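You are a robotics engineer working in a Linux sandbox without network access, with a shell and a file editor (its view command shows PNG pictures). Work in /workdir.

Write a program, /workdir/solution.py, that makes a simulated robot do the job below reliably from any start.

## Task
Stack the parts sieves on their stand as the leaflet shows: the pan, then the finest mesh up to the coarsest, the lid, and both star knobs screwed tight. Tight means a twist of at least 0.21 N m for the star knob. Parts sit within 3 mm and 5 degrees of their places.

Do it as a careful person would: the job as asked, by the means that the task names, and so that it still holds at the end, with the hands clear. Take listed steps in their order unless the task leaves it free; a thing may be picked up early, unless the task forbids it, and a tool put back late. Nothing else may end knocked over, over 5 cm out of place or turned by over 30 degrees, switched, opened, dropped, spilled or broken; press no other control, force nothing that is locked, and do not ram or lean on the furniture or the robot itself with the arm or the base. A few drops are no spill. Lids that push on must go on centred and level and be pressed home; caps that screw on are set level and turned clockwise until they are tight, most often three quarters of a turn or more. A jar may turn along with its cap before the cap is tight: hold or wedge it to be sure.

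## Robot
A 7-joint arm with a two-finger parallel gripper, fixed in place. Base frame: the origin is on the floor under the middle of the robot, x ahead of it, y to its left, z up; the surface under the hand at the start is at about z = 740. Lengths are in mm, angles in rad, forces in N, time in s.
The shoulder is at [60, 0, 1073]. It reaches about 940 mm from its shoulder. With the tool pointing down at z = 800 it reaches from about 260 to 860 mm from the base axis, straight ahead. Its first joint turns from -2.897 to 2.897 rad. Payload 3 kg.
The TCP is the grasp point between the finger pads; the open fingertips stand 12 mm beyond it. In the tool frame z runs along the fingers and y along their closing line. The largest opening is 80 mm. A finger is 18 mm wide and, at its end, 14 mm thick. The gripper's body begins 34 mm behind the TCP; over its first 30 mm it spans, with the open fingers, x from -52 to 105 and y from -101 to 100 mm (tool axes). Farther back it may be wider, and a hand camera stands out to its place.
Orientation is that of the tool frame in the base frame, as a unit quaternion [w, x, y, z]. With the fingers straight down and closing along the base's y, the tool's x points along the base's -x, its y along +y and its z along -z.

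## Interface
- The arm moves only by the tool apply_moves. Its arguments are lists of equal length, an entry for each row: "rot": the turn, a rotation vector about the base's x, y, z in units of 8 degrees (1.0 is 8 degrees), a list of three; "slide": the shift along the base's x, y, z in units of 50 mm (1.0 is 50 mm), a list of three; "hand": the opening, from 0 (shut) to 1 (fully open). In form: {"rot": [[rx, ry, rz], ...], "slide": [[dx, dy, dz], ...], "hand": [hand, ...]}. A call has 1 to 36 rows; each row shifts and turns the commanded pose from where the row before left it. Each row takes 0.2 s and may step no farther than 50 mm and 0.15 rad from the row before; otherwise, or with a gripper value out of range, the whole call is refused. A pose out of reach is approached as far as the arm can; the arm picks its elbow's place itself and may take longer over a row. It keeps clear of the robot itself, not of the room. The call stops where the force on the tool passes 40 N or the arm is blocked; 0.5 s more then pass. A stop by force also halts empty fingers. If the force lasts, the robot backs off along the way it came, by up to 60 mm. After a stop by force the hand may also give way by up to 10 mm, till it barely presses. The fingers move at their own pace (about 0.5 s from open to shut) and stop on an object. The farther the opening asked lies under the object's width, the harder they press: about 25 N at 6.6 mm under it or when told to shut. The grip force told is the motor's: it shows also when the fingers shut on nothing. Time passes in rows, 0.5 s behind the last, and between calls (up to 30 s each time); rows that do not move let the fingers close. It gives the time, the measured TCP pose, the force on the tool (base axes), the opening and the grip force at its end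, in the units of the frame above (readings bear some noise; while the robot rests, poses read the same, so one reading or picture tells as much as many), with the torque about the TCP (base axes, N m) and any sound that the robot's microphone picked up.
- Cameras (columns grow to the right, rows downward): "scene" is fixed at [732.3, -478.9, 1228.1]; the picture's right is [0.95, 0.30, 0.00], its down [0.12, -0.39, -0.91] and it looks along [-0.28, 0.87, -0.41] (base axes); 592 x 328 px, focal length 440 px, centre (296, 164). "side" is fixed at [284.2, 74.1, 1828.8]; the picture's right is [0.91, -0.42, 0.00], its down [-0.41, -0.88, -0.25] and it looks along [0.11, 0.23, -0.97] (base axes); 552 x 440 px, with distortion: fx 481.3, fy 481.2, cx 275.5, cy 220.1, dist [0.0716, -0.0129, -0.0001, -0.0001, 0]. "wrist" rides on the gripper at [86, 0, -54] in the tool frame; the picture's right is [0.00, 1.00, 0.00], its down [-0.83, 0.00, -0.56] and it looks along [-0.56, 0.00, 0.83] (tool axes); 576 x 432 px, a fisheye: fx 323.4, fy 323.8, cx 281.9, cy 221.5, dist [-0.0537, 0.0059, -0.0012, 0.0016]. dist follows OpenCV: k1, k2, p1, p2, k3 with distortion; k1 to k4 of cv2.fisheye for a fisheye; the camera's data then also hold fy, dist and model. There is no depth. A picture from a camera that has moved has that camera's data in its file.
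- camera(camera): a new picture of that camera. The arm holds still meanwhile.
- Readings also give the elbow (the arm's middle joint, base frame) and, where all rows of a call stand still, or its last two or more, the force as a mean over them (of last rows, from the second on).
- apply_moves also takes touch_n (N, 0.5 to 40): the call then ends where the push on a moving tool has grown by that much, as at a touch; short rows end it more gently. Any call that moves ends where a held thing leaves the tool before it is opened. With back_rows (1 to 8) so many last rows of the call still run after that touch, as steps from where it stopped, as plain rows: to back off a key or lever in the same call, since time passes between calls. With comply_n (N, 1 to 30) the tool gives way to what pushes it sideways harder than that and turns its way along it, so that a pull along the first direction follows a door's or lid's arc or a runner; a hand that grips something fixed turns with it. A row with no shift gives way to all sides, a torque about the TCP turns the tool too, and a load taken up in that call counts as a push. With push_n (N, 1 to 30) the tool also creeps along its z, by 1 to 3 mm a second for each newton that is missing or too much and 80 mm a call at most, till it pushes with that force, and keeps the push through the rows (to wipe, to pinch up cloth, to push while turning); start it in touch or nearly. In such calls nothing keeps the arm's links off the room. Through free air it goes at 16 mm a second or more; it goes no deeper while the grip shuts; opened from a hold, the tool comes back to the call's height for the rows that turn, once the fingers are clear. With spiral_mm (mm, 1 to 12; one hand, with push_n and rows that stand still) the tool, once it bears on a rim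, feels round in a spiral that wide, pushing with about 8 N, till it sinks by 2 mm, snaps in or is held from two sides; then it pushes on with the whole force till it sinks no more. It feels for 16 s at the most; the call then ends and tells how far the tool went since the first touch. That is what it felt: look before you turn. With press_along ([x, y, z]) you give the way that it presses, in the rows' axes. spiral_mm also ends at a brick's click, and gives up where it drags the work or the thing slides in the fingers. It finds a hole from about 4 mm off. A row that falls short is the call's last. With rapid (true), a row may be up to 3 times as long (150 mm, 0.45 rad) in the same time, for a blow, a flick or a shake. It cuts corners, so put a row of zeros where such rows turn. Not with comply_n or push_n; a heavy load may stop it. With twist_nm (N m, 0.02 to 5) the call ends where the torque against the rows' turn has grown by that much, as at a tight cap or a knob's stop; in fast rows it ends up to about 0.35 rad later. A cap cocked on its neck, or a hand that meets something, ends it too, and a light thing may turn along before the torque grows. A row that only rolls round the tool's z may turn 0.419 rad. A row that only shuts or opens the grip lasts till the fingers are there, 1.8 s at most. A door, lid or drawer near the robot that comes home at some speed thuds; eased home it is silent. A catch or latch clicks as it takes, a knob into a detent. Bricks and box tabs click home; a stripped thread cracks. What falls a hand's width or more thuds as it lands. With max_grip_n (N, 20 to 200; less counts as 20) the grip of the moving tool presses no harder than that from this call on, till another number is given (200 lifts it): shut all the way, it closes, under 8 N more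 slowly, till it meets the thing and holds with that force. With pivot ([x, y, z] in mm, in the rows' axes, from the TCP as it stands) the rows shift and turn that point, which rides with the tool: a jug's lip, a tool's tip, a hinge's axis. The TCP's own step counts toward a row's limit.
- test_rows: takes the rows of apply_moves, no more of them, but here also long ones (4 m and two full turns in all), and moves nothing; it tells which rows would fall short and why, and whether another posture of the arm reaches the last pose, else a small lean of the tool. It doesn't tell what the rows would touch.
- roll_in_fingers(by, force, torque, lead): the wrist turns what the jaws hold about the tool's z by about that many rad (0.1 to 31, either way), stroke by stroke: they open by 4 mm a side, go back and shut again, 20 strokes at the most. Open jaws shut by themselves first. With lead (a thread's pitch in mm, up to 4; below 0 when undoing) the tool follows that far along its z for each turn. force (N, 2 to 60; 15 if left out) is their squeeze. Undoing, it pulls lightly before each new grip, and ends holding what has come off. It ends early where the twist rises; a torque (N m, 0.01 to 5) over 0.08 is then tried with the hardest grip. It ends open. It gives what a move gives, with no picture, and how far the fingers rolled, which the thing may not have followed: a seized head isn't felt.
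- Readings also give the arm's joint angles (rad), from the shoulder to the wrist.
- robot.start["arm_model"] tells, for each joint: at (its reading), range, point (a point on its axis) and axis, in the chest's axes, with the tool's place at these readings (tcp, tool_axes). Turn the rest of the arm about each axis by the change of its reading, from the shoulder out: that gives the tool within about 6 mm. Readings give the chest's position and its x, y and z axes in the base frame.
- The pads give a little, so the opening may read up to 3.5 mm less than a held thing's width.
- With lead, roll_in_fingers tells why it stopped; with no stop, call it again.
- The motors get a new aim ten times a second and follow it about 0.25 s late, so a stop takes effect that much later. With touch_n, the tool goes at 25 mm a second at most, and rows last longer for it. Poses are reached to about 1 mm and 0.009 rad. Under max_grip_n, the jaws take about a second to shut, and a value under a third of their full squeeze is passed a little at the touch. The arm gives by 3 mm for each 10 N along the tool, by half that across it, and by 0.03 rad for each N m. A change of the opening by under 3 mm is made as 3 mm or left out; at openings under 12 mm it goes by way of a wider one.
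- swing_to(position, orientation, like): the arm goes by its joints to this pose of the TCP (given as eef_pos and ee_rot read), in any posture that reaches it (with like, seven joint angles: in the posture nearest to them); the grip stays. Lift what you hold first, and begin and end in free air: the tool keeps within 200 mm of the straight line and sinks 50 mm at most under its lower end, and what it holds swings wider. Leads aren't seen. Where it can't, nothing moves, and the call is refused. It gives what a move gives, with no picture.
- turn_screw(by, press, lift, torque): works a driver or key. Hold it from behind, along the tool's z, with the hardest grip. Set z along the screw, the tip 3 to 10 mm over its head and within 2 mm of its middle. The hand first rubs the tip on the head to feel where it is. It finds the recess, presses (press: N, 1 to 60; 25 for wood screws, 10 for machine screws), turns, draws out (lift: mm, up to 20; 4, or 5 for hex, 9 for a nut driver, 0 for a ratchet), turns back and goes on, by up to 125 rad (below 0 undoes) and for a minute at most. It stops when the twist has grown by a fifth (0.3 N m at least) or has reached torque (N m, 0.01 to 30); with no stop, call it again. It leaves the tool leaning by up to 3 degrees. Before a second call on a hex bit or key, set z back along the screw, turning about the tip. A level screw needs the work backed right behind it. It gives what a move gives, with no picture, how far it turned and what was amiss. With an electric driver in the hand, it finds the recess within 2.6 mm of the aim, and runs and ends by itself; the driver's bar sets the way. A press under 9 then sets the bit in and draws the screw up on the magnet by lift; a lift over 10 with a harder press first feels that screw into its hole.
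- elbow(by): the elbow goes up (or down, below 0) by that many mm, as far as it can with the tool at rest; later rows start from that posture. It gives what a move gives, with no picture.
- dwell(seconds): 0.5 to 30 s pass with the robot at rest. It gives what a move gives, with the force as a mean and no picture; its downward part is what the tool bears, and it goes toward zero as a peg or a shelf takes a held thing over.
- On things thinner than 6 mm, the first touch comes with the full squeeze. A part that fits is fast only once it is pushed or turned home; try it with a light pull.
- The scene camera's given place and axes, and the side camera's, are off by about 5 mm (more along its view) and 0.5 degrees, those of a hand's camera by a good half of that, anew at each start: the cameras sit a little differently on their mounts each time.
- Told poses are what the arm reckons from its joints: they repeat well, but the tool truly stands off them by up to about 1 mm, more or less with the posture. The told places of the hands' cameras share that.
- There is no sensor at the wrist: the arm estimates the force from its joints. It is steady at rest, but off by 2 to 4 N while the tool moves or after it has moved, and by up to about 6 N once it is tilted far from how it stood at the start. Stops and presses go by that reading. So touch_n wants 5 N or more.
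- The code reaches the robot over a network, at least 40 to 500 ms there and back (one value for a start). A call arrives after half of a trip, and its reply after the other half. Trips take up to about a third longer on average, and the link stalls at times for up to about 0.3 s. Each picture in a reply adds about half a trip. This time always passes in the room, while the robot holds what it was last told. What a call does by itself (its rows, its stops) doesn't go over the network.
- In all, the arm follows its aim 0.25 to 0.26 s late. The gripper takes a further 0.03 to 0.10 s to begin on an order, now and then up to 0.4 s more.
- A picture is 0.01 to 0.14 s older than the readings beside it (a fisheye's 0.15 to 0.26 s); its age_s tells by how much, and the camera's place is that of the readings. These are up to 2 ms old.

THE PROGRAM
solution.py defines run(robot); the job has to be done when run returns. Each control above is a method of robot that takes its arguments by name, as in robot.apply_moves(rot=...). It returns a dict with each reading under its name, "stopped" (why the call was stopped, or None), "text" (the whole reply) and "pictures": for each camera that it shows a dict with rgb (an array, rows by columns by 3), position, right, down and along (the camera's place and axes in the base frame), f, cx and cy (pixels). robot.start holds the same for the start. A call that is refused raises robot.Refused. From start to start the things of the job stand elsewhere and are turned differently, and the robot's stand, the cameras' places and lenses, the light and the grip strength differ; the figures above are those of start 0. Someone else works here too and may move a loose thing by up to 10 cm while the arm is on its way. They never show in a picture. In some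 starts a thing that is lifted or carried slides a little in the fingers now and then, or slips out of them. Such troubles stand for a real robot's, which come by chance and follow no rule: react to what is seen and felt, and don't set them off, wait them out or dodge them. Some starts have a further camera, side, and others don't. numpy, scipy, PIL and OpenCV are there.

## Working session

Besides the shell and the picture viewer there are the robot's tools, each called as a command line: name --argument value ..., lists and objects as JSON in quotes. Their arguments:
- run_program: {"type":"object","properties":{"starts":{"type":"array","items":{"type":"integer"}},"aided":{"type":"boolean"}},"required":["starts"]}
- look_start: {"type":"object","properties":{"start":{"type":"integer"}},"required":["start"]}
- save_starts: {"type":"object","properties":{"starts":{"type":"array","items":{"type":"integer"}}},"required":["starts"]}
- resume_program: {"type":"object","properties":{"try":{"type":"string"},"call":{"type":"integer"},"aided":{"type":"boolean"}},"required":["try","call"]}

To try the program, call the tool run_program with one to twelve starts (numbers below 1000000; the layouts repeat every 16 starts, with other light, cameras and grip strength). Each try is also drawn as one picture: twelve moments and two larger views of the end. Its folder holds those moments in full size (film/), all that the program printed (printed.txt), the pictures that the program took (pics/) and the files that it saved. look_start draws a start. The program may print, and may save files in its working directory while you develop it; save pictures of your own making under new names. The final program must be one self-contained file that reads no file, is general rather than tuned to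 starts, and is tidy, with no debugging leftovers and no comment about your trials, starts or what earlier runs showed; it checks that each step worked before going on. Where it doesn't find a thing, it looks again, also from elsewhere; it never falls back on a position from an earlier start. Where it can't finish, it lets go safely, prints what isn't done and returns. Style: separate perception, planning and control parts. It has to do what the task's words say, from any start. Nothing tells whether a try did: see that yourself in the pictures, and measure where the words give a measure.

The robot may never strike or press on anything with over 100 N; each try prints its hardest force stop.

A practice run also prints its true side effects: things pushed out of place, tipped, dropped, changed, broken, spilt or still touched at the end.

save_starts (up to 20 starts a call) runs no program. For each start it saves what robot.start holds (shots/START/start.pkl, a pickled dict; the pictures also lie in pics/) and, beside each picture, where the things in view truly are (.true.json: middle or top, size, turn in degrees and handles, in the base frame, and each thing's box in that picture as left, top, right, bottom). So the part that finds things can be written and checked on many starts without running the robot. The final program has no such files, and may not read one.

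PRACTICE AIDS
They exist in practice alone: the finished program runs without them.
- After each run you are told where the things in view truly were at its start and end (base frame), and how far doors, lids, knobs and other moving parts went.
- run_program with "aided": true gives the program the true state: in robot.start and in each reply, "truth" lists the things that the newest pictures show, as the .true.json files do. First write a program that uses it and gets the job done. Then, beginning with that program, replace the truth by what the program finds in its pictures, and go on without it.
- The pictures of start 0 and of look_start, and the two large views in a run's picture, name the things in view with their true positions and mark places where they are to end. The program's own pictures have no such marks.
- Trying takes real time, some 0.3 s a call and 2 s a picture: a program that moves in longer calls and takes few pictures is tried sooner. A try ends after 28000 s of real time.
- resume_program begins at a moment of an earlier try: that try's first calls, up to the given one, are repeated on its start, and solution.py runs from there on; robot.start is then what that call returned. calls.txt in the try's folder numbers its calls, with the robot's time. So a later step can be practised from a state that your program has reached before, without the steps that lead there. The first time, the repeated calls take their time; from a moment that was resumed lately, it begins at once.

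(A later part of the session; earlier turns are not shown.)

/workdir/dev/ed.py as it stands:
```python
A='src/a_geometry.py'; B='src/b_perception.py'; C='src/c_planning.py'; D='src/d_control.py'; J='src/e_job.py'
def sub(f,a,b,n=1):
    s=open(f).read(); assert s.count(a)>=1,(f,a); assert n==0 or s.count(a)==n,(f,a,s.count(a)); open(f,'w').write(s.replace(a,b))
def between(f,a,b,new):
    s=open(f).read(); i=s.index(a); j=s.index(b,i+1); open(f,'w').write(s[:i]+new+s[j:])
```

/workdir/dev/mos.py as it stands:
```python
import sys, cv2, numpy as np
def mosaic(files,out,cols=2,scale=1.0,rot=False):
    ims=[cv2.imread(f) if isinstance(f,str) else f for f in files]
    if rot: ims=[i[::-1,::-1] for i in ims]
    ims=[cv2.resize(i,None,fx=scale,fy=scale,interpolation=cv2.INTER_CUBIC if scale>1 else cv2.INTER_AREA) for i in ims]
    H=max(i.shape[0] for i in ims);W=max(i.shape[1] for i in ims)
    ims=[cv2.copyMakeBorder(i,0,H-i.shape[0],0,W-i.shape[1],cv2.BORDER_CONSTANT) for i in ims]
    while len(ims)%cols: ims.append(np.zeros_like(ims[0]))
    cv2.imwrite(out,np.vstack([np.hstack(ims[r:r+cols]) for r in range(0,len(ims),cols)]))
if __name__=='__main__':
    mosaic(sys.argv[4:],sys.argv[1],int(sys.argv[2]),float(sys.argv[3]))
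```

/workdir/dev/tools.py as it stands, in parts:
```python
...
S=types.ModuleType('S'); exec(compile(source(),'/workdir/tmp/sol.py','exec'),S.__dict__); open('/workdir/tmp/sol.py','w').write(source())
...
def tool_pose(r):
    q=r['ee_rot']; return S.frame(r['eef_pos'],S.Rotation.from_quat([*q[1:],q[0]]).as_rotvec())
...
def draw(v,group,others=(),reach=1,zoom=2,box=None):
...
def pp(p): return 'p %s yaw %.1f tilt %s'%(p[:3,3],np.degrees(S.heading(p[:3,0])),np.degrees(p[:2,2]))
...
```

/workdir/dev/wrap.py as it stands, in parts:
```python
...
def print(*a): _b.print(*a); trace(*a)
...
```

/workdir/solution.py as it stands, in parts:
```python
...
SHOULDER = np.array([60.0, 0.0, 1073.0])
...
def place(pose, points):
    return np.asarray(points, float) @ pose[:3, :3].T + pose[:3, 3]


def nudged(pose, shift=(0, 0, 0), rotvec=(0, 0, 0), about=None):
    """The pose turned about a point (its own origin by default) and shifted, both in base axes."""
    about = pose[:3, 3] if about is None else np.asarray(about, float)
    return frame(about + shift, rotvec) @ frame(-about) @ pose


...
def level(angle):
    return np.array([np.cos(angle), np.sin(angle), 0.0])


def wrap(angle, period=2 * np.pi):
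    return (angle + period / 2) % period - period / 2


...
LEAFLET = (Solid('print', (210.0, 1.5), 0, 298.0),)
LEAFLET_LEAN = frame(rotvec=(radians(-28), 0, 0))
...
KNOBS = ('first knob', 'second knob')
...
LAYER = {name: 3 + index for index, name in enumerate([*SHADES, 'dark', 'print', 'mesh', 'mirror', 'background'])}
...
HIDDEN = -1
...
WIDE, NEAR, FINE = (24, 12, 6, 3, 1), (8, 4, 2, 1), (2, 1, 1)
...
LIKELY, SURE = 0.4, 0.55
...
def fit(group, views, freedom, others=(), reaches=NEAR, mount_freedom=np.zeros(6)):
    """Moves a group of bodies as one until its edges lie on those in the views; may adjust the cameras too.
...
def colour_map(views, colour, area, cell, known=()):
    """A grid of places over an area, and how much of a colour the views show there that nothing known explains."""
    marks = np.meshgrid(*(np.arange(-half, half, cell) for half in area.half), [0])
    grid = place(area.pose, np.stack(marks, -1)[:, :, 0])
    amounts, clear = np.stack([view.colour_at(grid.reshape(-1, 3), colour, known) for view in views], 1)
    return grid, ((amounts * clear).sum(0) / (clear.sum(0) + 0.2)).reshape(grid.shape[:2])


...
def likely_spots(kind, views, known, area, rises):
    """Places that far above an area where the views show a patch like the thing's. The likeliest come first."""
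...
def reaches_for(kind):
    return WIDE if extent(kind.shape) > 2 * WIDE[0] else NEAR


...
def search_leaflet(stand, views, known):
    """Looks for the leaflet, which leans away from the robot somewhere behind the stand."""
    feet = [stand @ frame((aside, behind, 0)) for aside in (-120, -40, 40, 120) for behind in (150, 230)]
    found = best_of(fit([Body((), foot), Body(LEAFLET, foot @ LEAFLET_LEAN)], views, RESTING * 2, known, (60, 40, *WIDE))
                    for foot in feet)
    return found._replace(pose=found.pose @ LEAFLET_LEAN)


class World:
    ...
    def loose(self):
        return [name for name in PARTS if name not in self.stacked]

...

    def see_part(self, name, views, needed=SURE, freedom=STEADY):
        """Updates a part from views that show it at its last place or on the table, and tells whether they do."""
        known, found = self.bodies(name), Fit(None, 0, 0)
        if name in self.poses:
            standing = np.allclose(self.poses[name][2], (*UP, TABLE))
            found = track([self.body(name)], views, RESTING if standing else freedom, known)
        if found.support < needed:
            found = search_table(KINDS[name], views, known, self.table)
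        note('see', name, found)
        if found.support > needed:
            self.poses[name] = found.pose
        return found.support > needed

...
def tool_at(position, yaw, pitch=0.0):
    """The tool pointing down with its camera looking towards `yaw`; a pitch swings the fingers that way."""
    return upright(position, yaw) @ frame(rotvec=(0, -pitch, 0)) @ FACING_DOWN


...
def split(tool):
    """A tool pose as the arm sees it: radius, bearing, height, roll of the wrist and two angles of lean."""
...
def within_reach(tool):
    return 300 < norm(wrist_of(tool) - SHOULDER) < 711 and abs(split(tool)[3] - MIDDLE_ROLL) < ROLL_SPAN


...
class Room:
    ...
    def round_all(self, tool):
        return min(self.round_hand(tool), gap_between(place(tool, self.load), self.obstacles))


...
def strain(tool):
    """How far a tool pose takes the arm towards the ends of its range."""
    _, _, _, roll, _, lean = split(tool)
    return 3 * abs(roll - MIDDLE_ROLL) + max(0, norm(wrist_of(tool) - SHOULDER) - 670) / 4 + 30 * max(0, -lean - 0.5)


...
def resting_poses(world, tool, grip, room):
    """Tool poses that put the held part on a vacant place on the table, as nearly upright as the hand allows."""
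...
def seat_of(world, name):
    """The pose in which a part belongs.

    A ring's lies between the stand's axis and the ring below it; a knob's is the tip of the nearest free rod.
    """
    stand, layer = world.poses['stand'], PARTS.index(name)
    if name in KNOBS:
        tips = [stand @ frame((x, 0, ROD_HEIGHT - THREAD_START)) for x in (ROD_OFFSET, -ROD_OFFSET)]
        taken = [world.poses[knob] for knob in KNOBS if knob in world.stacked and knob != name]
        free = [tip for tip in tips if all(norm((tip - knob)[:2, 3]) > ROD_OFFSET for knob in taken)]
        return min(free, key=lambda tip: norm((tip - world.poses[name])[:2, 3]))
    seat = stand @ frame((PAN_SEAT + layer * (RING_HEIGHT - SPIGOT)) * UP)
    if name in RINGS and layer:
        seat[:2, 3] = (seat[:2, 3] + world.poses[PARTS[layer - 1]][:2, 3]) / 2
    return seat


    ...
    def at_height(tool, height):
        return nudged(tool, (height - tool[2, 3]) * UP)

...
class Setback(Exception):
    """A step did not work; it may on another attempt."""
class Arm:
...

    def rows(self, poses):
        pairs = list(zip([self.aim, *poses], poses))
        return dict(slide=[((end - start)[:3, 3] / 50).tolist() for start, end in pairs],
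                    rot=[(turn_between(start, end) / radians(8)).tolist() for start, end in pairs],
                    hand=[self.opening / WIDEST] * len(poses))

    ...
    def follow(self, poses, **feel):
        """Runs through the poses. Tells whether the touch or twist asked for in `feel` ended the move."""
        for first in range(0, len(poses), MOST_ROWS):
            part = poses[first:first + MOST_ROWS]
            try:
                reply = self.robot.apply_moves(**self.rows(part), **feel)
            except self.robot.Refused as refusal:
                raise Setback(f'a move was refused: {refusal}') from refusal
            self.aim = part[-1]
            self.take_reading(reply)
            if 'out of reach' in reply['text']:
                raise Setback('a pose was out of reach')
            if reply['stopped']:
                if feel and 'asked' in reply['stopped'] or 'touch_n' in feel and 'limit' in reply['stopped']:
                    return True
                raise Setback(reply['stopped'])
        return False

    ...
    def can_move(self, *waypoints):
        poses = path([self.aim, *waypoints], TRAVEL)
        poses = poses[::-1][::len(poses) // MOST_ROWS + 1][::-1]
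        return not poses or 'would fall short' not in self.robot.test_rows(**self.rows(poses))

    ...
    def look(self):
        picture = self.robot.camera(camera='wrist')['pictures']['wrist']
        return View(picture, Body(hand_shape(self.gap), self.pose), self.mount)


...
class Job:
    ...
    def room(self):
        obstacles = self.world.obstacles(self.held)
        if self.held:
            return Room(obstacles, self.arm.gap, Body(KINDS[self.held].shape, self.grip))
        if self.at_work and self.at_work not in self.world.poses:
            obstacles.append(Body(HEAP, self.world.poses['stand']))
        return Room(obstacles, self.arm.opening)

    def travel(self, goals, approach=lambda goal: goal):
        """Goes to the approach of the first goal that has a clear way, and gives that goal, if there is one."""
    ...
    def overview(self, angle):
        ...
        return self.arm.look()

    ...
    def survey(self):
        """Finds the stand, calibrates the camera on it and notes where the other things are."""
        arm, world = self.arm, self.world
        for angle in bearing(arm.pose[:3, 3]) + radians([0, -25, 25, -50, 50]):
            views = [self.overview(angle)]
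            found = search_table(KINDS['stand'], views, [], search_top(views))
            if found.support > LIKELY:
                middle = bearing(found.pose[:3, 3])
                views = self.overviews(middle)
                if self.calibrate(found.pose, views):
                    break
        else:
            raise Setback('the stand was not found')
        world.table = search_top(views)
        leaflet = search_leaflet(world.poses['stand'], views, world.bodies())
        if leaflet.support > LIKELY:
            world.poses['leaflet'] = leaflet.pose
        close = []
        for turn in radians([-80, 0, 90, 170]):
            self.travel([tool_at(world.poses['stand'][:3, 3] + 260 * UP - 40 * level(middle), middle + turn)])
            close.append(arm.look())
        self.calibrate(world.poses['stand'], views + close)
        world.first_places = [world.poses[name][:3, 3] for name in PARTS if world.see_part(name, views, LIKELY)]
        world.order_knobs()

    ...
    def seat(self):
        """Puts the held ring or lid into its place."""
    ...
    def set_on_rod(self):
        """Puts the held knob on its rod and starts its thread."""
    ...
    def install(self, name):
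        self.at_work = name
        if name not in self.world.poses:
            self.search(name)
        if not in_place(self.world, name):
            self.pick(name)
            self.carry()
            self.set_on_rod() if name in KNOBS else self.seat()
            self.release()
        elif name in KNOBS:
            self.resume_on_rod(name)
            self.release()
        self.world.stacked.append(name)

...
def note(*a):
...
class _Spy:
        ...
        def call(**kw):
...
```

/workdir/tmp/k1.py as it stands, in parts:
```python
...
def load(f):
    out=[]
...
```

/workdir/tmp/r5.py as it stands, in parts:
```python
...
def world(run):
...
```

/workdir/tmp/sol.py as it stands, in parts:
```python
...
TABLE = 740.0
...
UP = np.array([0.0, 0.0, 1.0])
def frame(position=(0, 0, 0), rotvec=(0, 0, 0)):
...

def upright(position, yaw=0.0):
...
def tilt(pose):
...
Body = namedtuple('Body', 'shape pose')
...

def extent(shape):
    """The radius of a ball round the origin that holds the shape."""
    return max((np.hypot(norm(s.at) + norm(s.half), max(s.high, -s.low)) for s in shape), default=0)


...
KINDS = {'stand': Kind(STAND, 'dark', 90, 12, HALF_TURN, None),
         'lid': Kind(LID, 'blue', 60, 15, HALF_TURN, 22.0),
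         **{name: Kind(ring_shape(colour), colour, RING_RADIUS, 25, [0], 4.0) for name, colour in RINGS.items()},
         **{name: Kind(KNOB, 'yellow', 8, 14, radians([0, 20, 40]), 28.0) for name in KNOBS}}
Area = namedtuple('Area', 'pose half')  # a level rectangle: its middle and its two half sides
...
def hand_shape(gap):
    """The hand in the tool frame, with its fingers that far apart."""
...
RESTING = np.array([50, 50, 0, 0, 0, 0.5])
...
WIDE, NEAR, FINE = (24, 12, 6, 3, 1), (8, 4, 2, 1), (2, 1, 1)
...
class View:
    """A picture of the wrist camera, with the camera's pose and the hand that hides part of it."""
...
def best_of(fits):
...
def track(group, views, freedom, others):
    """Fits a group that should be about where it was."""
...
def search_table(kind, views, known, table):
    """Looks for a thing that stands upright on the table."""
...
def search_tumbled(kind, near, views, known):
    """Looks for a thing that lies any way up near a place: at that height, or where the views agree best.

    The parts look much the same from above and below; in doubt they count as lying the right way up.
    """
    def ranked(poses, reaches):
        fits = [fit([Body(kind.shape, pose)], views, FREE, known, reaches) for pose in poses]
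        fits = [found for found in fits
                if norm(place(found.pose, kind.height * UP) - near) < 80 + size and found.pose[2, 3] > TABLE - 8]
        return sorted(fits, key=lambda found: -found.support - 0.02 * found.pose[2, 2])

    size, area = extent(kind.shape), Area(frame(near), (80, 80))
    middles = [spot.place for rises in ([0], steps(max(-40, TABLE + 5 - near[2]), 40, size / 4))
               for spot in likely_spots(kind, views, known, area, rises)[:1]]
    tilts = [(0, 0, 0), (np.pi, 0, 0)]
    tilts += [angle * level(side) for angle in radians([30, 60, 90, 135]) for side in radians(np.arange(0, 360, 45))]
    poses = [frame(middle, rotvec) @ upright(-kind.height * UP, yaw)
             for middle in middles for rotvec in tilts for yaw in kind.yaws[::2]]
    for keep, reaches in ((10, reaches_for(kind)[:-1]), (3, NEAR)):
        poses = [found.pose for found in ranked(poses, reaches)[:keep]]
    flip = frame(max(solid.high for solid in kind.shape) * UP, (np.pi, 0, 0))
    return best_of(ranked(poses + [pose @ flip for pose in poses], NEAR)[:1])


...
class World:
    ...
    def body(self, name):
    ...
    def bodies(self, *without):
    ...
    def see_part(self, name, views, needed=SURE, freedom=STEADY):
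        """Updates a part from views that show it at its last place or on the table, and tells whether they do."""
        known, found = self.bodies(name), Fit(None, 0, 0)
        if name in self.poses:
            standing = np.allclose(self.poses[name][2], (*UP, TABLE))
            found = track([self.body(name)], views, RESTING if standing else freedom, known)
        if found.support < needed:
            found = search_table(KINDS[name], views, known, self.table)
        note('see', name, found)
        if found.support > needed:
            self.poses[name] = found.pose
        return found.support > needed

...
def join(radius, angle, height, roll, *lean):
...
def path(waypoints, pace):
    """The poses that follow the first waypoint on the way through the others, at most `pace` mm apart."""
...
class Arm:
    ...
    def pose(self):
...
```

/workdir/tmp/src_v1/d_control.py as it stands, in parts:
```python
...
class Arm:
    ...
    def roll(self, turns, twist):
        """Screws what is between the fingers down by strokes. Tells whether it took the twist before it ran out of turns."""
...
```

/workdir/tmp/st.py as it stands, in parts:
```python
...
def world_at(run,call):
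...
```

View /workdir/tmp/v.png

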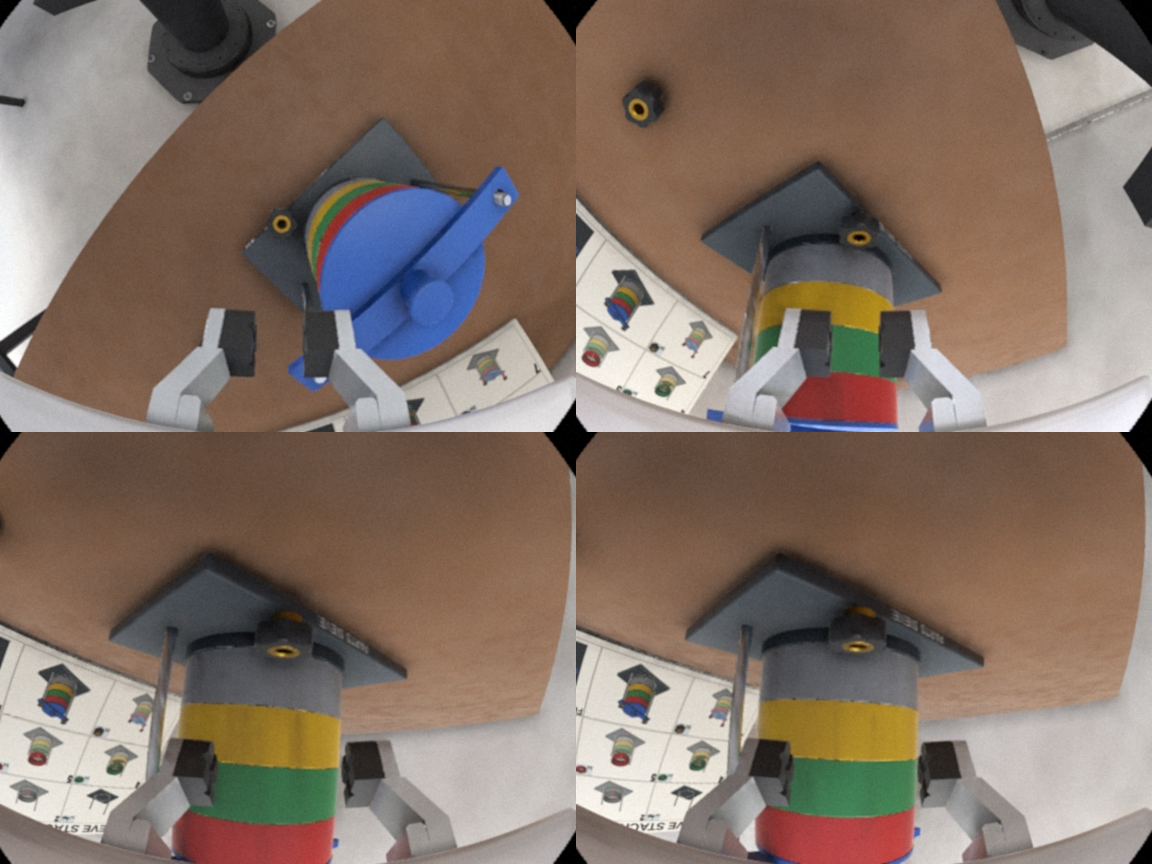

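```bash
cd /workdir; cat dev/tools.py | head -60; cat tmp/k2.py | head -50
```

```text
import sys, json, glob, pickle, types, cv2, numpy as np
sys.path.insert(0,'/workdir/dev')
from mos import mosaic
np.set_printoptions(suppress=True,linewidth=200,precision=2)
def source(): return ''.join(open(f).read() for f in sorted(glob.glob('/workdir/src/[a-z]_*.py')))
S=types.ModuleType('S'); exec(compile(source(),'/workdir/tmp/sol.py','exec'),S.__dict__); open('/workdir/tmp/sol.py','w').write(source())
def leaf_pose(c,yaw):
    p=S.upright([0,0,0],np.radians(yaw))@S.frame(rotvec=[-S.LEAFLET_LEAN,0,0]); 
    return p
def true_body(t):
    n=t['name']; c=t['centre']; y=np.radians(t['yaw']); z=t['foot_top_z'][0]
    if 'leaflet' in n: return None
    sh=S.STAND if 'stand' in n else S.LID if 'lid' in n else S.KNOB if 'knob' in n else S.ring_shape(n.split()[0].replace('grey','pale')) if ('sieve' in n or 'pan' in n) else None
    return sh and S.Body(sh,S.upright([c[0],c[1],z],y))
def pixel_rays(pic):
    h,w=pic['rgb'].shape[:2]; uv=np.stack(np.meshgrid(np.arange(w),np.arange(h)),-1).reshape(-1,2).astype(float)
    q=(uv-[pic['cx'],pic['cy']])/[pic['f'],pic.get('fy',pic['f'])]
    if pic.get('model')=='fisheye':
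        k=pic['dist']; rd=np.hypot(*q.T)+1e-9; t=rd.copy()
        for _ in range(8): t=rd/(1+t*t*(k[0]+t*t*(k[1]+t*t*(k[2]+t*t*k[3]))))
        d=np.c_[q*(np.sin(t)/rd)[:,None],np.cos(t)]
    else: d=np.c_[q,np.ones(len(q))]; d/=np.linalg.norm(d,axis=1,keepdims=True)
    return d
def tool_pose(r):
    q=r['ee_rot']; return S.frame(r['eef_pos'],S.Rotation.from_quat([*q[1:],q[0]]).as_rotvec())
def cam_pose(pic):
    p=np.eye(4); u,_,vt=np.linalg.svd(np.array([pic['right'],pic['down'],pic['along']]).T); p[:3,:3]=u@vt; p[:3,3]=pic['position']; return p
def render(pic,bodies,cam=None):
    cam=cam_pose(pic) if cam is None else cam; d=pixel_rays(pic)@cam[:3,:3].T
    best=np.full(len(d),np.inf); lab=np.full(len(d),-1); names=[]
    for bi,b in enumerate(bodies):
        I=np.linalg.inv(b.pose); o=S.place(I,cam[:3,3]); r=d@I[:3,:3].T
        for s in b.shape:
            t=s.hit(o,r); m=t<best; best[m]=t[m]; lab[m]=len(names); names.append((bi,s.colour))
    return lab.reshape(pic['rgb'].shape[:2]),names
def contour(pic,lab,zoom=2):
    im=cv2.resize(pic['rgb'][...,::-1].copy(),None,fx=zoom,fy=zoom,interpolation=cv2.INTER_CUBIC); L=cv2.resize(lab.astype(np.int16),None,fx=zoom,fy=zoom,interpolation=cv2.INTER_NEAREST)
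    e=(L!=np.roll(L,1,0))|(L!=np.roll(L,1,1)); im[e]=(255,255,0); return im
def start_truth(n):
    T={}
    for f in glob.glob(f'/workdir/shots/{n}/pics/*.true.json'):
        t=json.load(open(f)); t=t if isinstance(t,list) else t.get('things',t)
        for x in t: T[(x['name'],tuple(x['centre']))]=x
    return list(T.values())
def mkview(c,r,mount=np.eye(4)):
    a=r.get('arm',r); v=S.View(r['pictures'][c],S.Body(S.hand_shape(a['finger_gap']),tool_pose(a)),mount); v.pic=r['pictures'][c]; v.truth=r.get('truth'); v.arm=a; return v
def views_of(run,mount=np.eye(4)): return [mkview(c,r,mount) for c,r in pickle.load(open(f'/workdir/runs/{run}/shots.pkl','rb')) if c=='wrist']
def draw(v,group,others=(),reach=1,zoom=2,box=None):
    im=cv2.resize(v.pic['rgb'][...,::-1].copy(),None,fx=zoom,fy=zoom,interpolation=cv2.INTER_CUBIC)
    e=S.match_edges(v,group,others,reach); uv=v.project(e.points); err=S.misfit(e,e.points)
    for p,t,f,c,r in zip(uv,e.targets,e.found,e.coloured,err):
        q=tuple(int(round(x)) for x in (p+.5)*zoom-.5)
        col=((0,255,0) if c else (255,255,0)) if f and abs(r)<1.5 else ((0,0,255) if c else (255,0,255))
        cv2.circle(im,q,1 if zoom<3 else 2,col,-1)
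    if box is not None and len(uv):
        c=((uv.min(0)+uv.max(0))/2*zoom).astype(int); M=np.float32([[1,0,box-c[0]],[0,1,box-c[1]]]); im=cv2.warpAffine(im,M,(2*box,2*box))
    return im
def pp(p): return 'p %s yaw %.1f tilt %s'%(p[:3,3],np.degrees(S.heading(p[:3,0])),np.degrees(p[:2,2]))
def classes(v):
    cols=np.array([(0,0,255),(0,255,0),(0,255,255),(255,0,0),(200,200,200),(40,70,110),(0,128,255)],float)
import sys; sys.path.insert(0,'/workdir/dev')
from tools import *
import pickle,glob
def cases():
    for f in sorted(glob.glob('tmp/kn/*.pkl')):
        last=None
        for c in pickle.load(open(f,'rb')):
            vs=[]
            for pic,pose,gap,m,T,call in c['shots']:
                v=S.View(pic,S.Body(S.hand_shape(gap),pose),m); v.pic=pic; v.truth=T; v.call=call; vs.append(v)
            ref=c['spot'] if c['spot'] is not None else vs[0].hand.pose[:3,3]
            ks=sorted([t for t in c['T'] if 'knob' in t['name']],key=lambda t:np.linalg.norm(np.array(t['centre'])-ref))
            if not ks or np.linalg.norm(np.array(ks[0]['centre'])-ref)>100: continue
            known=[S.Body(S.STAND,c['stand'])]+[true_body(t) for t in c['T'] if 'knob' not in t['name'] and 'stand' not in t['name'] and true_body(t)]
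            yield f[7:-4],c,vs,ks[0],known
star=(S.Solid('dark', 12.6, 6.2, 17.8, bores=[(0, 7.7)]),*(S.Solid('dark', 4.0, 6.2, 17.8, at=10.8 * S.level(lobe)[:2]) for lobe in np.arange(6) * np.pi / 3))
V={'old':S.KNOB,
   'mirror':(S.Solid('yellow',7.7,0,1,bores=[(0,4.2)]),S.Solid('mirror',7.6,1,6.2),S.Solid('yellow',7.7,6.2,17.9,bores=[(0,4.6)]),*star),
   'dark':(S.Solid('yellow',7.7,0,1,bores=[(0,4.2)]),S.Solid('dark',7.6,1,6.2),S.Solid('yellow',7.7,6.2,17.9,bores=[(0,4.6)]),*star),
   'darkbore':(S.Solid('yellow',7.8,0,1,bores=[(0,4.2)]),S.Solid('dark',7.7,1,17),S.Solid('yellow',7.7,17,17.9,bores=[(0,4.6)]),*star)}
if __name__=='__main__':
  seen=set()
  for run,c,vs,t,known in cases():
    if t['tilt'] not in (0,180) and c['kind']!='held': continue
    if t['tilt'] not in (0,180): continue
    key=(run,c['kind'],tuple(np.round(np.array(t['centre'])/10)))
    if key in seen: continue
    seen.add(key); row=[]
    for n,sh in V.items():
        r=[]
        for flip in (t['tilt']==180,t['tilt']!=180):
            r.append(S.best_of(S.fit([S.Body(sh,S.frame(t['centre'])@S.upright((0,0,0),np.radians(y))@S.frame(rotvec=(np.pi*flip,0,0))@S.frame((0,0,-8.95)))],vs,S.FREE if c['kind']=='tumbled' else S.IN_HAND,known) for y in (0,20,40)).support)
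        row.append('%.2f/%.2f'%tuple(r))
    print(run[:11],c['kind'][:4],t['tilt'],*row,flush=True)
```

```bash
cd /workdir; cat > tmp/k5.py <<'E'
import sys; sys.path.insert(0,'/workdir/tmp')
from st import *
S.note=lambda *a:None
w,m=world_at('033_start2',40)
log=pickle.load(open('runs/033_start2/log.pkl','rb'))
def view(n):
    a=[r for k,_,r in log[:n] if 'eef_pos' in r and k!='camera'][-1]
    pic=log[n][2]['pictures']['wrist']; v=S.View(pic,S.Body(S.hand_shape(a['finger_gap']),tool_pose(a)),m); v.pic=pic; return v
ims=[]
for n in (18,38,58):
    v=view(n); known=w.bodies('first knob')
    for z in (751.5,):
      for fr,nm in ((S.RESTING,'rest'),(S.STEADY,'steady')):
        f=S.track([S.Body(S.KNOB,S.upright((493,256.5,z),np.radians(32)))],[v],fr,known); print(n,nm,'%.2f/%d'%f[1:],pp(f.pose))
    ims.append(draw(v,[S.Body(S.KNOB,f.pose)],known,1,5,200))
cv2.imwrite('tmp/v.png',np.hstack(ims))
for ns in ((12,15),(32,35),(52,55)):
    vs=[view(n) for n in ns]
    for z in (740,751.5):
        f=S.search_table(S.KINDS['first knob'],vs,known,S.Area(S.upright((494,257,z)),(80,80))); print(ns,z,'%.2f/%d'%f[1:],pp(f.pose))
E
python3 tmp/k5.py
```

```text
18 rest 0.64/88 p [492.69 258.71 751.5 ] yaw 38.6 tilt [0. 0.]
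18 steady 0.59/95 p [492.64 256.38 752.48] yaw 35.2 tilt [0.29 0.55]
38 rest 0.51/90 p [492.95 258.16 751.5 ] yaw 35.6 tilt [0. 0.]
38 steady 0.48/95 p [492.99 255.07 752.69] yaw 31.6 tilt [1.73 3.14]
58 rest 0.67/87 p [492.96 258.71 751.5 ] yaw 32.2 tilt [0. 0.]
58 steady 0.65/89 p [493.06 256.91 752.26] yaw 32.1 tilt [0.08 0.02]
(12, 15) 740 0.46/89 p [494.53 256.21 740.  ] yaw 28.7 tilt [0. 0.]
(12, 15) 751.5 0.76/81 p [492.63 256.92 751.5 ] yaw 29.5 tilt [0. 0.]
(32, 35) 740 0.44/89 p [494.56 255.65 740.  ] yaw 29.2 tilt [0. 0.]
(32, 35) 751.5 0.74/79 p [492.64 256.54 751.5 ] yaw 29.8 tilt [0. 0.]
(52, 55) 740 0.42/89 p [494.71 256.43 740.  ] yaw 37.4 tilt [0. 0.]
(52, 55) 751.5 0.75/80 p [493.04 256.97 751.5 ] yaw 30.1 tilt [0. 0.]
```

View /workdir/tmp/v.png

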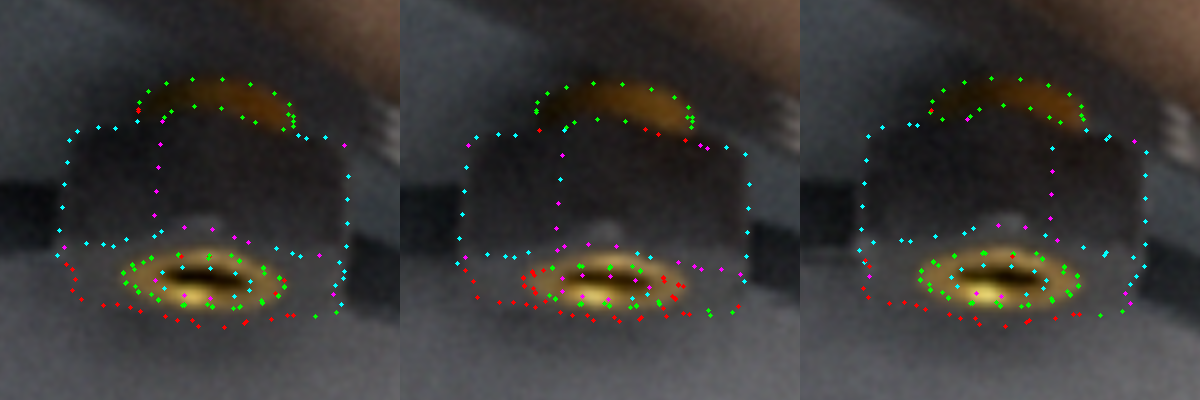

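```bash
cd /workdir; cp -r src tmp/src_v5; cat > tmp/e.py <<'E'
import sys; sys.path.insert(0,'/workdir/dev')
from ed import *
sub(A,'''def extent(shape):''','''def upended(shape, pose):
    """The pose in which a shape takes up the same room the other way up."""
    return pose @ frame(max(solid.high for solid in shape) * UP, (np.pi, 0, 0))


def extent(shape):''')
sub(B,'''    flip = frame(max(solid.high for solid in kind.shape) * UP, (np.pi, 0, 0))
    return best_of(ranked(poses + [pose @ flip for pose in poses], NEAR)[:1])''','''    return best_of(ranked(poses + [upended(kind.shape, pose) for pose in poses], NEAR)[:1])''')
sub(B,'''            standing = np.allclose(self.poses[name][2], (*UP, TABLE))
            found = track([self.body(name)], views, RESTING if standing else freedom, known)
''','''            shape, pose = self.body(name)
            standing = np.allclose(pose[2], (*UP, TABLE))
            found = track([Body(shape, pose)], views, RESTING if standing else freedom, known)
            if found.support < needed and not standing:
                found = track([Body(shape, upended(shape, pose))], views, freedom, known)
''')
E
python3 tmp/e.py; cat >> tmp/k5.py <<'E'
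print()
for n,p in ((18,S.frame((492.71,256.6,770.37),(np.pi,0,0))),(38,S.upright((493.27,255.78,752.59),0.54)),(58,S.frame((493.13,256.67,770.4),(np.pi,0,0)))):
    p=p@S.upright((0,0,0),np.radians(-32 if p[2,2]<0 else 0))
    for q in (p,S.upended(S.KNOB,p)):
        f=S.track([S.Body(S.KNOB,q)],[view(n)],S.STEADY,known); print(n,'%.2f/%d'%f[1:],pp(f.pose),np.degrees(S.tilt(f.pose)).round())
E
python3 tmp/k5.py | tail -6; cat dev/mkresume.py
```

```text
18 0.48/29 p [492.78 259.44 770.49] yaw 30.3 tilt [ 0.89 -7.85] 172.0
18 0.60/94 p [492.6  256.24 752.53] yaw 33.5 tilt [0.32 0.68] 1.0
38 0.48/98 p [493.09 255.65 752.48] yaw 31.6 tilt [0.37 1.7 ] 2.0
38 0.40/28 p [489.81 256.5  771.14] yaw 32.0 tilt [ 3.07 -7.99] 171.0
58 0.48/29 p [492.91 259.44 770.45] yaw 32.3 tilt [ 0.85 -8.79] 171.0
58 0.63/90 p [493.   256.83 752.34] yaw 33.4 tilt [ 0.24 -0.25] 0.0
"""mkresume.py RUN:CALL ... [extra.py] : builds solution.py that goes on from the saved state that matches the clock"""
import sys,pickle,glob,re
blobs={}
for a in (a for a in sys.argv[1:] if ':' in a):
    run,call=a.split(':'); l=[l for l in open(f'/workdir/runs/{run}/trace.txt') if f'#{call} ' in l][0]
    blobs[tuple(map(float,re.search(r'-> t [\d.]+ \[(.*?)\]',l).group(1).split(',')))]=pickle.load(open(f'/workdir/runs/{run}/states.pkl','rb'))[int(call)]
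extra=''.join(open(f).read() for f in sys.argv[1:] if ':' not in f)
code=''.join(open(f).read() for f in sorted(glob.glob('/workdir/src/[a-z]_*.py')))+extra+f'''

def run(robot):
    import pickle
    blobs = {blobs!r}
    s = pickle.loads(blobs[min(blobs, key=lambda p: norm(np.subtract(p, robot.start['eef_pos'])))])
    arm = Arm.__new__(Arm); arm.robot, arm.reading = robot, robot.start; arm.aim, arm.opening, arm.idle_twists, arm.mount = arm.pose, s['opening'], [0], s['mount']
    _init = Arm.__init__; Arm.__init__ = lambda *a: None; job = Job(robot); job.arm = arm; w = job.world; job.at_work = s['at_work']
    w.poses, w.stacked, w.table, w.first_places = s['poses'], s['stacked'], Area(*s['table']), s['first_places']
    job.work(); job.report()
'''+open('/workdir/dev/wrap.py').read()
open('/workdir/solution.py','w').write(code)
```

```bash
cd /workdir; cat dev/notight.py; grep -n "STATE" runs/029_start2/trace.txt | head -3; python3 dev/mkresume.py 029_start2:277 dev/notight.py && python3 -c "import ast;ast.parse(open('solution.py').read())"
```

```text
def _no_screwing(self): self.twists = {name: 0 for name in KNOBS}
Job.screw_home = _no_screwing
43:  64 STATE at call 38
106: 174 STATE at call 84
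168: 293 STATE at call 130
```

resume_program --try "029_start2" --call 277 --aided true

```text
start 2: the program ran to its end; ended at 646 s after 90 calls; force stops 0; side effects: none; picture: runs/034_start2/film.png
truly, at the start (base frame, mm): grey catch pan middle [586.0, 81.0, 759.0], turned 138.0 degrees; yellow fine sieve middle [152.0, 616.0, 759.0], turned 10.0 degrees; green medium sieve middle [755.0, 22.0, 759.0], turned -94.0 degrees; red coarse sieve middle [281.0, 436.0, 759.0], turned 30.0 degrees; blue sieve lid middle [407.0, 620.0, 761.0], turned -32.0 degrees; star knob middle [643.0, 177.0, 749.0], turned 30.0 degrees; star knob middle [419.0, 226.0, 749.0], turned -59.0 degrees
truly, at the end (base frame, mm): grey catch pan middle [506.0, 335.0, 773.0], turned -150.0 degrees; yellow fine sieve middle [505.0, 335.0, 805.0], turned 11.0 degrees; green medium sieve middle [505.0, 336.0, 837.0], turned 34.0 degrees; red coarse sieve middle [505.0, 336.0, 869.0], turned 47.0 degrees; blue sieve lid middle [505.0, 336.0, 903.0], turned -45.0 degrees; star knob middle [451.0, 390.0, 917.0], turned -45.0 degrees; star knob middle [560.0, 281.0, 917.0], turned -166.0 degrees; sieve stand middle [506.0, 336.0, 825.0], turned -45.0 degrees; leaflet middle [808.0, 444.0, 873.0], turned -64.0 degrees
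Setback: the first knob has to be taken another way.
Done. The knobs took 0.00 and 0.00 N m.
```

```bash
cd /workdir; ls shots | tr '\n' ' '; echo; python3 - <<'E'
import glob,json,collections
c=collections.Counter()
for f in glob.glob('shots/*/pics/*.true.json'):
    t=json.load(open(f)); t=t if isinstance(t,list) else t.get('things',t)
    for x in t: c[x['name']]+=1
print(c)
E
grep -n "note(" src/*.py | cut -c1-150; awk 'length>130' src/*.py | wc -l;  awk 'length>120' src/*.py | wc -l
```

```text
0 1 10 11 12 13 14 15 2 3 4 5 6 7 8 9 
Counter({'star knob': 96, 'grey catch pan': 48, 'yellow fine sieve': 48, 'green medium sieve': 48, 'red coarse sieve': 48, 'blue sieve lid': 48, 'sieve stand': 33, 'leaflet': 9})
src/b_perception.py:356:        note('stand', found)
src/b_perception.py:372:        note('see', name, found)
src/b_perception.py:382:        note('tumbled', name, spot, len(views), standing, tumbled)
src/c_planning.py:199:    note('offset', name, offset, np.degrees(tilt(pose)))
src/e_job.py:66:        note('calibrate', found)
src/e_job.py:115:            note('spots', [('%.2f' % spot.score, spot.place.round()) for spot in spots[:6]])
src/e_job.py:128:        note('held', self.held, found._replace(pose=inv(part.pose) @ found.pose))
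src/e_job.py:209:        note('depth', self.arm.pose[:3, 3] - tool[:3, 3])
src/e_job.py:314:            note('twist', name, round(self.arm.twist, 2))
src/e_job.py:329:            note('screwed', name, TABLE + ROD_HEIGHT - self.world.poses[name][2, 3])
1
21
```

```bash
cd /workdir; awk 'length>120 {print FILENAME":"FNR": "length": "$0}' src/*.py; python3 - <<'E'
import ast,glob,re,collections
src=''.join(open(f).read() for f in sorted(glob.glob('src/[a-z]_*.py')))
src=re.sub(r'(?m)^\s*note\(.*\n','',src)
t=ast.parse(src)
words=collections.Counter(re.findall(r'[A-Za-z_]\w*',src))
defs=set()
for n in ast.walk(t):
    if isinstance(n,(ast.FunctionDef,ast.ClassDef)): defs.add(n.name)
    if isinstance(n,ast.Name) and isinstance(n.ctx,ast.Store): defs.add(n.id)
    if isinstance(n,ast.Attribute) and isinstance(n.ctx,ast.Store): defs.add(n.attr)
print('once:',[d for d in defs if words[d]<2])
for f in ast.walk(t):
    if isinstance(f,ast.FunctionDef):
        st={n.id for n in ast.walk(f) if isinstance(n,ast.Name) and isinstance(n.ctx,ast.Store)}|{a.arg for a in f.args.args}
        ld={n.id for n in ast.walk(f) if isinstance(n,ast.Name) and isinstance(n.ctx,ast.Load)}
        u=st-ld-{'_','self'}
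        if u: print(f.name,u)
E
```

```text
src/b_perception.py:104: 134:         depth = ndimage.minimum_filter(np.where(np.isin(layer, (LAYER[colour], LAYER['print'])), 0, depth).reshape(grid.shape[:2]), 3)
src/b_perception.py:122: 128:             depth[nearer], layer[nearer] = length[nearer], brass if solid.colour == 'brass' else LAYER.get(solid.colour, HIDDEN)
src/b_perception.py:240: 125:     options = [Area(upright((*middle, TABLE), radians(angle + 90 * turns)), np.roll(sides, turns) / 2) for turns in range(4)]
src/b_perception.py:250: 123:         grid, share = colour_map(views, kind.colour, Area(nudged(area.pose, rise * UP), area.half), kind.radius / 4, known)
src/b_perception.py:272: 129:     return best_of(fit([Body(kind.shape, upright(spot.place - kind.height * UP, yaw))], views, RESTING, known, reaches_for(kind))
src/b_perception.py:302: 121:     found = best_of(fit([Body((), foot), Body(LEAFLET, foot @ LEAFLET_LEAN)], views, RESTING * 2, known, (60, 40, *WIDE))
src/b_perception.py:352: 127:             shifts = [(0, 0, 0)] + [distance * level(side) for distance in (45, 90) for side in radians(np.arange(0, 360, 45))]
src/b_perception.py:353: 129:             moved = best_of(fit([Body(shape, nudged(pose, shift)) for shape, pose in stack], views, RESTING, others, (40, *WIDE))
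src/b_perception.py:392: 125:         places += [(Area(self.poses[other], (130, 130)), 35) for other in self.loose() if other in self.poses.keys() - KNOBS]
src/b_perception.py:393: 127:         spots = [spot for area, rises in places for spot in likely_spots(kind, views, known, area, np.r_[rises] + kind.height)]
src/c_planning.py:12: 123: FOREARM = np.array([(0, 0, 0), (-60, 0, 30), (-120, 0, 60), (0, 60, 12), (-60, 60, 42)])  # from the wrist: ahead, left, up
src/c_planning.py:127: 129:         yield abs(pitch) + 2 * abs(wrap(yaw, 60)), tool_at((0, 0, 12 + 3 * np.cos(radians(pitch))), radians(yaw), radians(pitch))
src/c_planning.py:148: 125:             options += [(cost + strain(tool) + 2 * rise, nudged(tool, rise * UP)) for rise in (0, 4, 8, 11) if rise <= spare]
src/c_planning.py:170: 126:     spots = sorted(world.first_places, key=lambda spot: abs(norm((spot - SHOULDER)[:2]) - 560) + norm(spot - tool[:3, 3]) / 3)
src/c_planning.py:214: 126:         return sorted((tool for tool in tools if -tool[2, 2] > np.cos(0.4)), key=lambda tool: abs(split(tool)[3] - np.pi / 2))
src/c_planning.py:259: 121:             checked[key] = all(within_reach(tool) and room.round_all(tool) > least for tool in path([first, second], 25))
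src/c_planning.py:268: 122:                 found.append([first, at_height(chain[0], low), *(at_height(tool, high) for tool in (*chain, goal)), goal])
src/c_planning.py:271: 128:     start = next((tool for tool in (nudged(start, rise * UP) for rise in range(0, 260, 15)) if room.round_all(tool) > 6), start)
src/e_job.py:177: 124:             self.travel(resting_poses(self.world, self.arm.aim, self.grip, self.room()), lambda tool: nudged(tool, 40 * UP))
src/e_job.py:193: 123:         """Looks at the held part and the stand, and brings the part right over its place. Gives the pose that seats it."""
src/e_job.py:385: 123:         missing += [f'the {name} is not tight' for name in KNOBS if name in self.world.stacked and name not in self.twists]
once: ['run']
```

```bash
cd /workdir; cat > tmp/e.py <<'E'
import sys; sys.path.insert(0,'/workdir/dev')
from ed import *
sub(B,'''        depth = ndimage.minimum_filter(np.where(np.isin(layer, (LAYER[colour], LAYER['print'])), 0, depth).reshape(grid.shape[:2]), 3)
''','''        depth[np.isin(layer, (LAYER[colour], LAYER['print']))] = 0
        depth = ndimage.minimum_filter(depth.reshape(grid.shape[:2]), 3)
''')
sub(B,'''            depth[nearer], layer[nearer] = length[nearer], brass if solid.colour == 'brass' else LAYER.get(solid.colour, HIDDEN)
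''','''            depth[nearer] = length[nearer]
            layer[nearer] = brass if solid.colour == 'brass' else LAYER.get(solid.colour, HIDDEN)
''')
sub(B,'''radians(angle + 90 * turns)), np.roll(sides, turns) / 2) for turns in range(4)]''','''radians(angle + 90 * turns)), np.roll(sides, turns) / 2)
               for turns in range(4)]''')
sub(B,'''        grid, share = colour_map(views, kind.colour, Area(nudged(area.pose, rise * UP), area.half), kind.radius / 4, known)
''','''        raised = Area(nudged(area.pose, rise * UP), area.half)
        grid, share = colour_map(views, kind.colour, raised, kind.radius / 4, known)
''')
sub(B,'''    return best_of(fit([Body(kind.shape, upright(spot.place - kind.height * UP, yaw))], views, RESTING, known, reaches_for(kind))
                   for spot in likely_spots(kind, views, known, table, [kind.height])[:4] for yaw in kind.yaws)
''','''    spots = likely_spots(kind, views, known, table, [kind.height])[:4]
    poses = [upright(spot.place - kind.height * UP, yaw) for spot in spots for yaw in kind.yaws]
    return best_of(fit([Body(kind.shape, pose)], views, RESTING, known, reaches_for(kind)) for pose in poses)
''')
sub(B,'''    found = best_of(fit([Body((), foot), Body(LEAFLET, foot @ LEAFLET_LEAN)], views, RESTING * 2, known, (60, 40, *WIDE))
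                    for foot in feet)
''','''    groups = [[Body((), foot), Body(LEAFLET, foot @ LEAFLET_LEAN)] for foot in feet]
    found = best_of(fit(group, views, RESTING * 2, known, (60, 40, *WIDE)) for group in groups)
''')
sub(B,'''            shifts = [(0, 0, 0)] + [distance * level(side) for distance in (45, 90) for side in radians(np.arange(0, 360, 45))]
            moved = best_of(fit([Body(shape, nudged(pose, shift)) for shape, pose in stack], views, RESTING, others, (40, *WIDE))
                            for shift in shifts)
''','''            sides = radians(np.arange(0, 360, 45))
            shifts = [(0, 0, 0)] + [distance * level(side) for distance in (45, 90) for side in sides]
            guesses = [[Body(shape, nudged(pose, shift)) for shape, pose in stack] for shift in shifts]
            moved = best_of(fit(guess, views, RESTING, others, (40, *WIDE)) for guess in guesses)
''')
sub(B,'''        places += [(Area(self.poses[other], (130, 130)), 35) for other in self.loose() if other in self.poses.keys() - KNOBS]
        spots = [spot for area, rises in places for spot in likely_spots(kind, views, known, area, np.r_[rises] + kind.height)]
''','''        places += [(Area(self.poses[other], (130, 130)), 35)
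                   for other in self.loose() if other in self.poses and other not in KNOBS]
        spots = [spot for area, rises in places
                 for spot in likely_spots(kind, views, known, area, np.r_[rises] + kind.height)]
''')
sub(B,'''    def see_part(self, name''','''    def see_leaflet(self, views):
        """Notes where the leaflet stands, and tells whether the views show it."""
        found = search_leaflet(self.poses['stand'], views, self.bodies('leaflet'))
        note('leaflet', found)
        if found.support > LIKELY:
            self.poses['leaflet'] = found.pose
        return found.support > LIKELY

    def see_part(self, name''')
sub(C,'''FOREARM = np.array([(0, 0, 0), (-60, 0, 30), (-120, 0, 60), (0, 60, 12), (-60, 60, 42)])  # from the wrist: ahead, left, up
''','''
# The middles of balls that cover the forearm, from the wrist: ahead, left and up.
FOREARM = np.array([(0, 0, 0), (-60, 0, 30), (-120, 0, 60), (0, 60, 12), (-60, 60, 42)])
''')
sub(C,'''        yield abs(pitch) + 2 * abs(wrap(yaw, 60)), tool_at((0, 0, 12 + 3 * np.cos(radians(pitch))), radians(yaw), radians(pitch))
''','''        height = 12 + 3 * np.cos(radians(pitch))
        yield abs(pitch) + 2 * abs(wrap(yaw, 60)), tool_at(height * UP, radians(yaw), radians(pitch))
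''')
sub(C,'''            options += [(cost + strain(tool) + 2 * rise, nudged(tool, rise * UP)) for rise in (0, 4, 8, 11) if rise <= spare]
''','''            options += [(cost + strain(tool) + 2 * rise, nudged(tool, rise * UP))
                        for rise in (0, 4, 8, 11) if rise <= spare]
''')
sub(C,'''    spots = sorted(world.first_places, key=lambda spot: abs(norm((spot - SHOULDER)[:2]) - 560) + norm(spot - tool[:3, 3]) / 3)
''','''    def awkwardness(spot):
        return abs(norm((spot - SHOULDER)[:2]) - 560) + norm(spot - tool[:3, 3]) / 3

    spots = sorted(world.first_places, key=awkwardness)
''')
sub(C,'''        return sorted((tool for tool in tools if -tool[2, 2] > np.cos(0.4)), key=lambda tool: abs(split(tool)[3] - np.pi / 2))
''','''        steep = [tool for tool in tools if -tool[2, 2] > np.cos(0.4)]
        return sorted(steep, key=lambda tool: abs(split(tool)[3] - np.pi / 2))
''')
sub(C,'''            checked[key] = all(within_reach(tool) and room.round_all(tool) > least for tool in path([first, second], 25))
''','''            way = path([first, second], 25)
            checked[key] = all(within_reach(tool) and room.round_all(tool) > least for tool in way)
''')
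sub(C,'''                found.append([first, at_height(chain[0], low), *(at_height(tool, high) for tool in (*chain, goal)), goal])
''','''                overhead = [at_height(tool, high) for tool in (*chain, goal)]
                found.append([first, at_height(chain[0], low), *overhead, goal])
''')
sub(C,'''    start = next((tool for tool in (nudged(start, rise * UP) for rise in range(0, 260, 15)) if room.round_all(tool) > 6), start)
''','''    raised = [nudged(start, rise * UP) for rise in range(0, 260, 15)]
    start = next((tool for tool in raised if room.round_all(tool) > 6), start)
''')
sub(J,'''            self.travel(resting_poses(self.world, self.arm.aim, self.grip, self.room()), lambda tool: nudged(tool, 40 * UP))
''','''            goals = resting_poses(self.world, self.arm.aim, self.grip, self.room())
            self.travel(goals, lambda tool: nudged(tool, 40 * UP))
''')
sub(J,'''Looks at the held part and the stand, and brings the part right over its place. Gives the pose that seats it.''','''Brings the held part right over its place by sight. Gives the tool pose that seats it.''')
sub(J,'''        missing += [f'the {name} is not tight' for name in KNOBS if name in self.world.stacked and name not in self.twists]
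''','''        missing += [f'the {name} is not tight' for name in self.world.stacked if name in KNOBS - self.twists.keys()]
''')
sub(J,'''            self.set_on_rod() if name in KNOBS else self.seat()
''','''            if name in KNOBS:
                self.set_on_rod()
            else:
                self.seat()
''')
sub(J,'''        leaflet = search_leaflet(world.poses['stand'], views, world.bodies())
        if leaflet.support > LIKELY:
            world.poses['leaflet'] = leaflet.pose
''','''        if not world.see_leaflet(views):
            world.see_leaflet([self.overview(middle + turn) for turn in radians([-14, 14])])
''')
sub(D,'''    def rows(self, poses):''','''    def call(self, control, **arguments):
        try:
            return control(**arguments)
        except self.robot.Refused as refusal:
            raise Setback(f'the robot refused a call: {refusal}') from refusal

    def rows(self, poses):''')
sub(D,'''            try:
                reply = self.robot.apply_moves(**self.rows(part), **feel)
            except self.robot.Refused as refusal:
                raise Setback(f'a move was refused: {refusal}') from refusal
''','''            reply = self.call(self.robot.apply_moves, **self.rows(part), **feel)
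''')
sub(D,"self.robot.test_rows(**self.rows(poses))","self.call(self.robot.test_rows, **self.rows(poses))")
sub(D,"self.robot.camera(camera='wrist')['pictures']","self.call(self.robot.camera, camera='wrist')['pictures']")
E
python3 tmp/e.py; awk 'length>120 {print FILENAME":"FNR": "length": "$0}' src/*.py
cat > dev/final.py <<'E'
import glob,re,ast
src=''.join(open(f).read() for f in sorted(glob.glob('/workdir/src/[a-z]_*.py')))
src=re.sub(r'(?m)^ *note\(.*\n','',src)
assert 'note(' not in src
ast.parse(src); open('/workdir/solution.py','w').write(src); print(src.count('\n'),'lines')
E
python3 -c "print(('a','b')-{'a':1}.keys())"; cat tmp/t2.py | head -30
```

```text
{'b'}
import sys,time; sys.path.insert(0,'/workdir/dev')
from tools import *
key={'stand':'stand','pan':'pan','fine sieve':'fine','medium sieve':'medium','coarse sieve':'coarse','lid':'lid','first knob':'knob','second knob':'knob'}
for run in ALL[int(sys.argv[1])::2]:
    vs,stand,T=survey(run); t0=time.time()
    ov=vs[1:4]
    f0=S.search_table(S.KINDS['stand'],vs[:1],[],S.search_top(vs[:1]))
    w=S.World(); w.table=S.search_top(ov); w.move_stand(stand)
    out='%s first %.2f/%d d%.0f'%(run,f0.support,f0.count,np.linalg.norm((f0.pose-stand)[:3,3]) if f0.count else -1)
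    w.poses['leaflet']=S.search_leaflet(w.poses['stand'],ov,w.bodies()).pose
    for n in S.PARTS:
        k=S.KINDS[n]
        if n=='first knob':
            sp=S.likely_spots(k,ov,w.bodies(),w.table,[k.height])[:4]
            out+=' | spots '+' '.join('%.2f%s'%(s.score,'*' if min(np.linalg.norm(s.place[:2]-t['centre'][:2]) for t in T if 'knob' in t['name'])<12 else '') for s in sp)
        f=S.search_table(k,ov,w.bodies(),w.table)
        if f.pose is None: out+='\n   MISSING '+n; continue
        w.poses[n]=f.pose
        e=min([(f.pose[:2,3]-t['centre'][:2],S.wrap(np.degrees(S.heading(f.pose[:3,0]))-t['yaw'],60 if 'knob' in n else 180)) for t in T if key[n] in t['name']],key=lambda e:np.linalg.norm(e[0]))
        out+=(' | ')+'%s %.2f/%d %.1f%s'%(key[n][:4],f.support,f.count,np.linalg.norm(e[0]),' y%.0f'%e[1] if len(k.yaws)>1 else '')
    f3=S.search_table(k,ov,w.bodies(),w.table); out+=' | none %.2f/%d'%f3[1:]
    print(out,'%.0fs'%(time.time()-t0),flush=True)
```

```bash
cd /workdir; cat > tmp/e.py <<'E'
import sys; sys.path.insert(0,'/workdir/dev')
from ed import *
sub(J,'''        missing += [f'the {name} is not tight' for name in self.world.stacked if name in KNOBS - self.twists.keys()]
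''','''        slack = [name for name in KNOBS if name in self.world.stacked and name not in self.twists]
        missing += [f'the {name} is not tight' for name in slack]
''')
E
python3 tmp/e.py; python3 dev/final.py; python3 -c "import solution" && rm -rf __pycache__; cp solution.py tmp/final_1.py
```

```text
1439 lines
```

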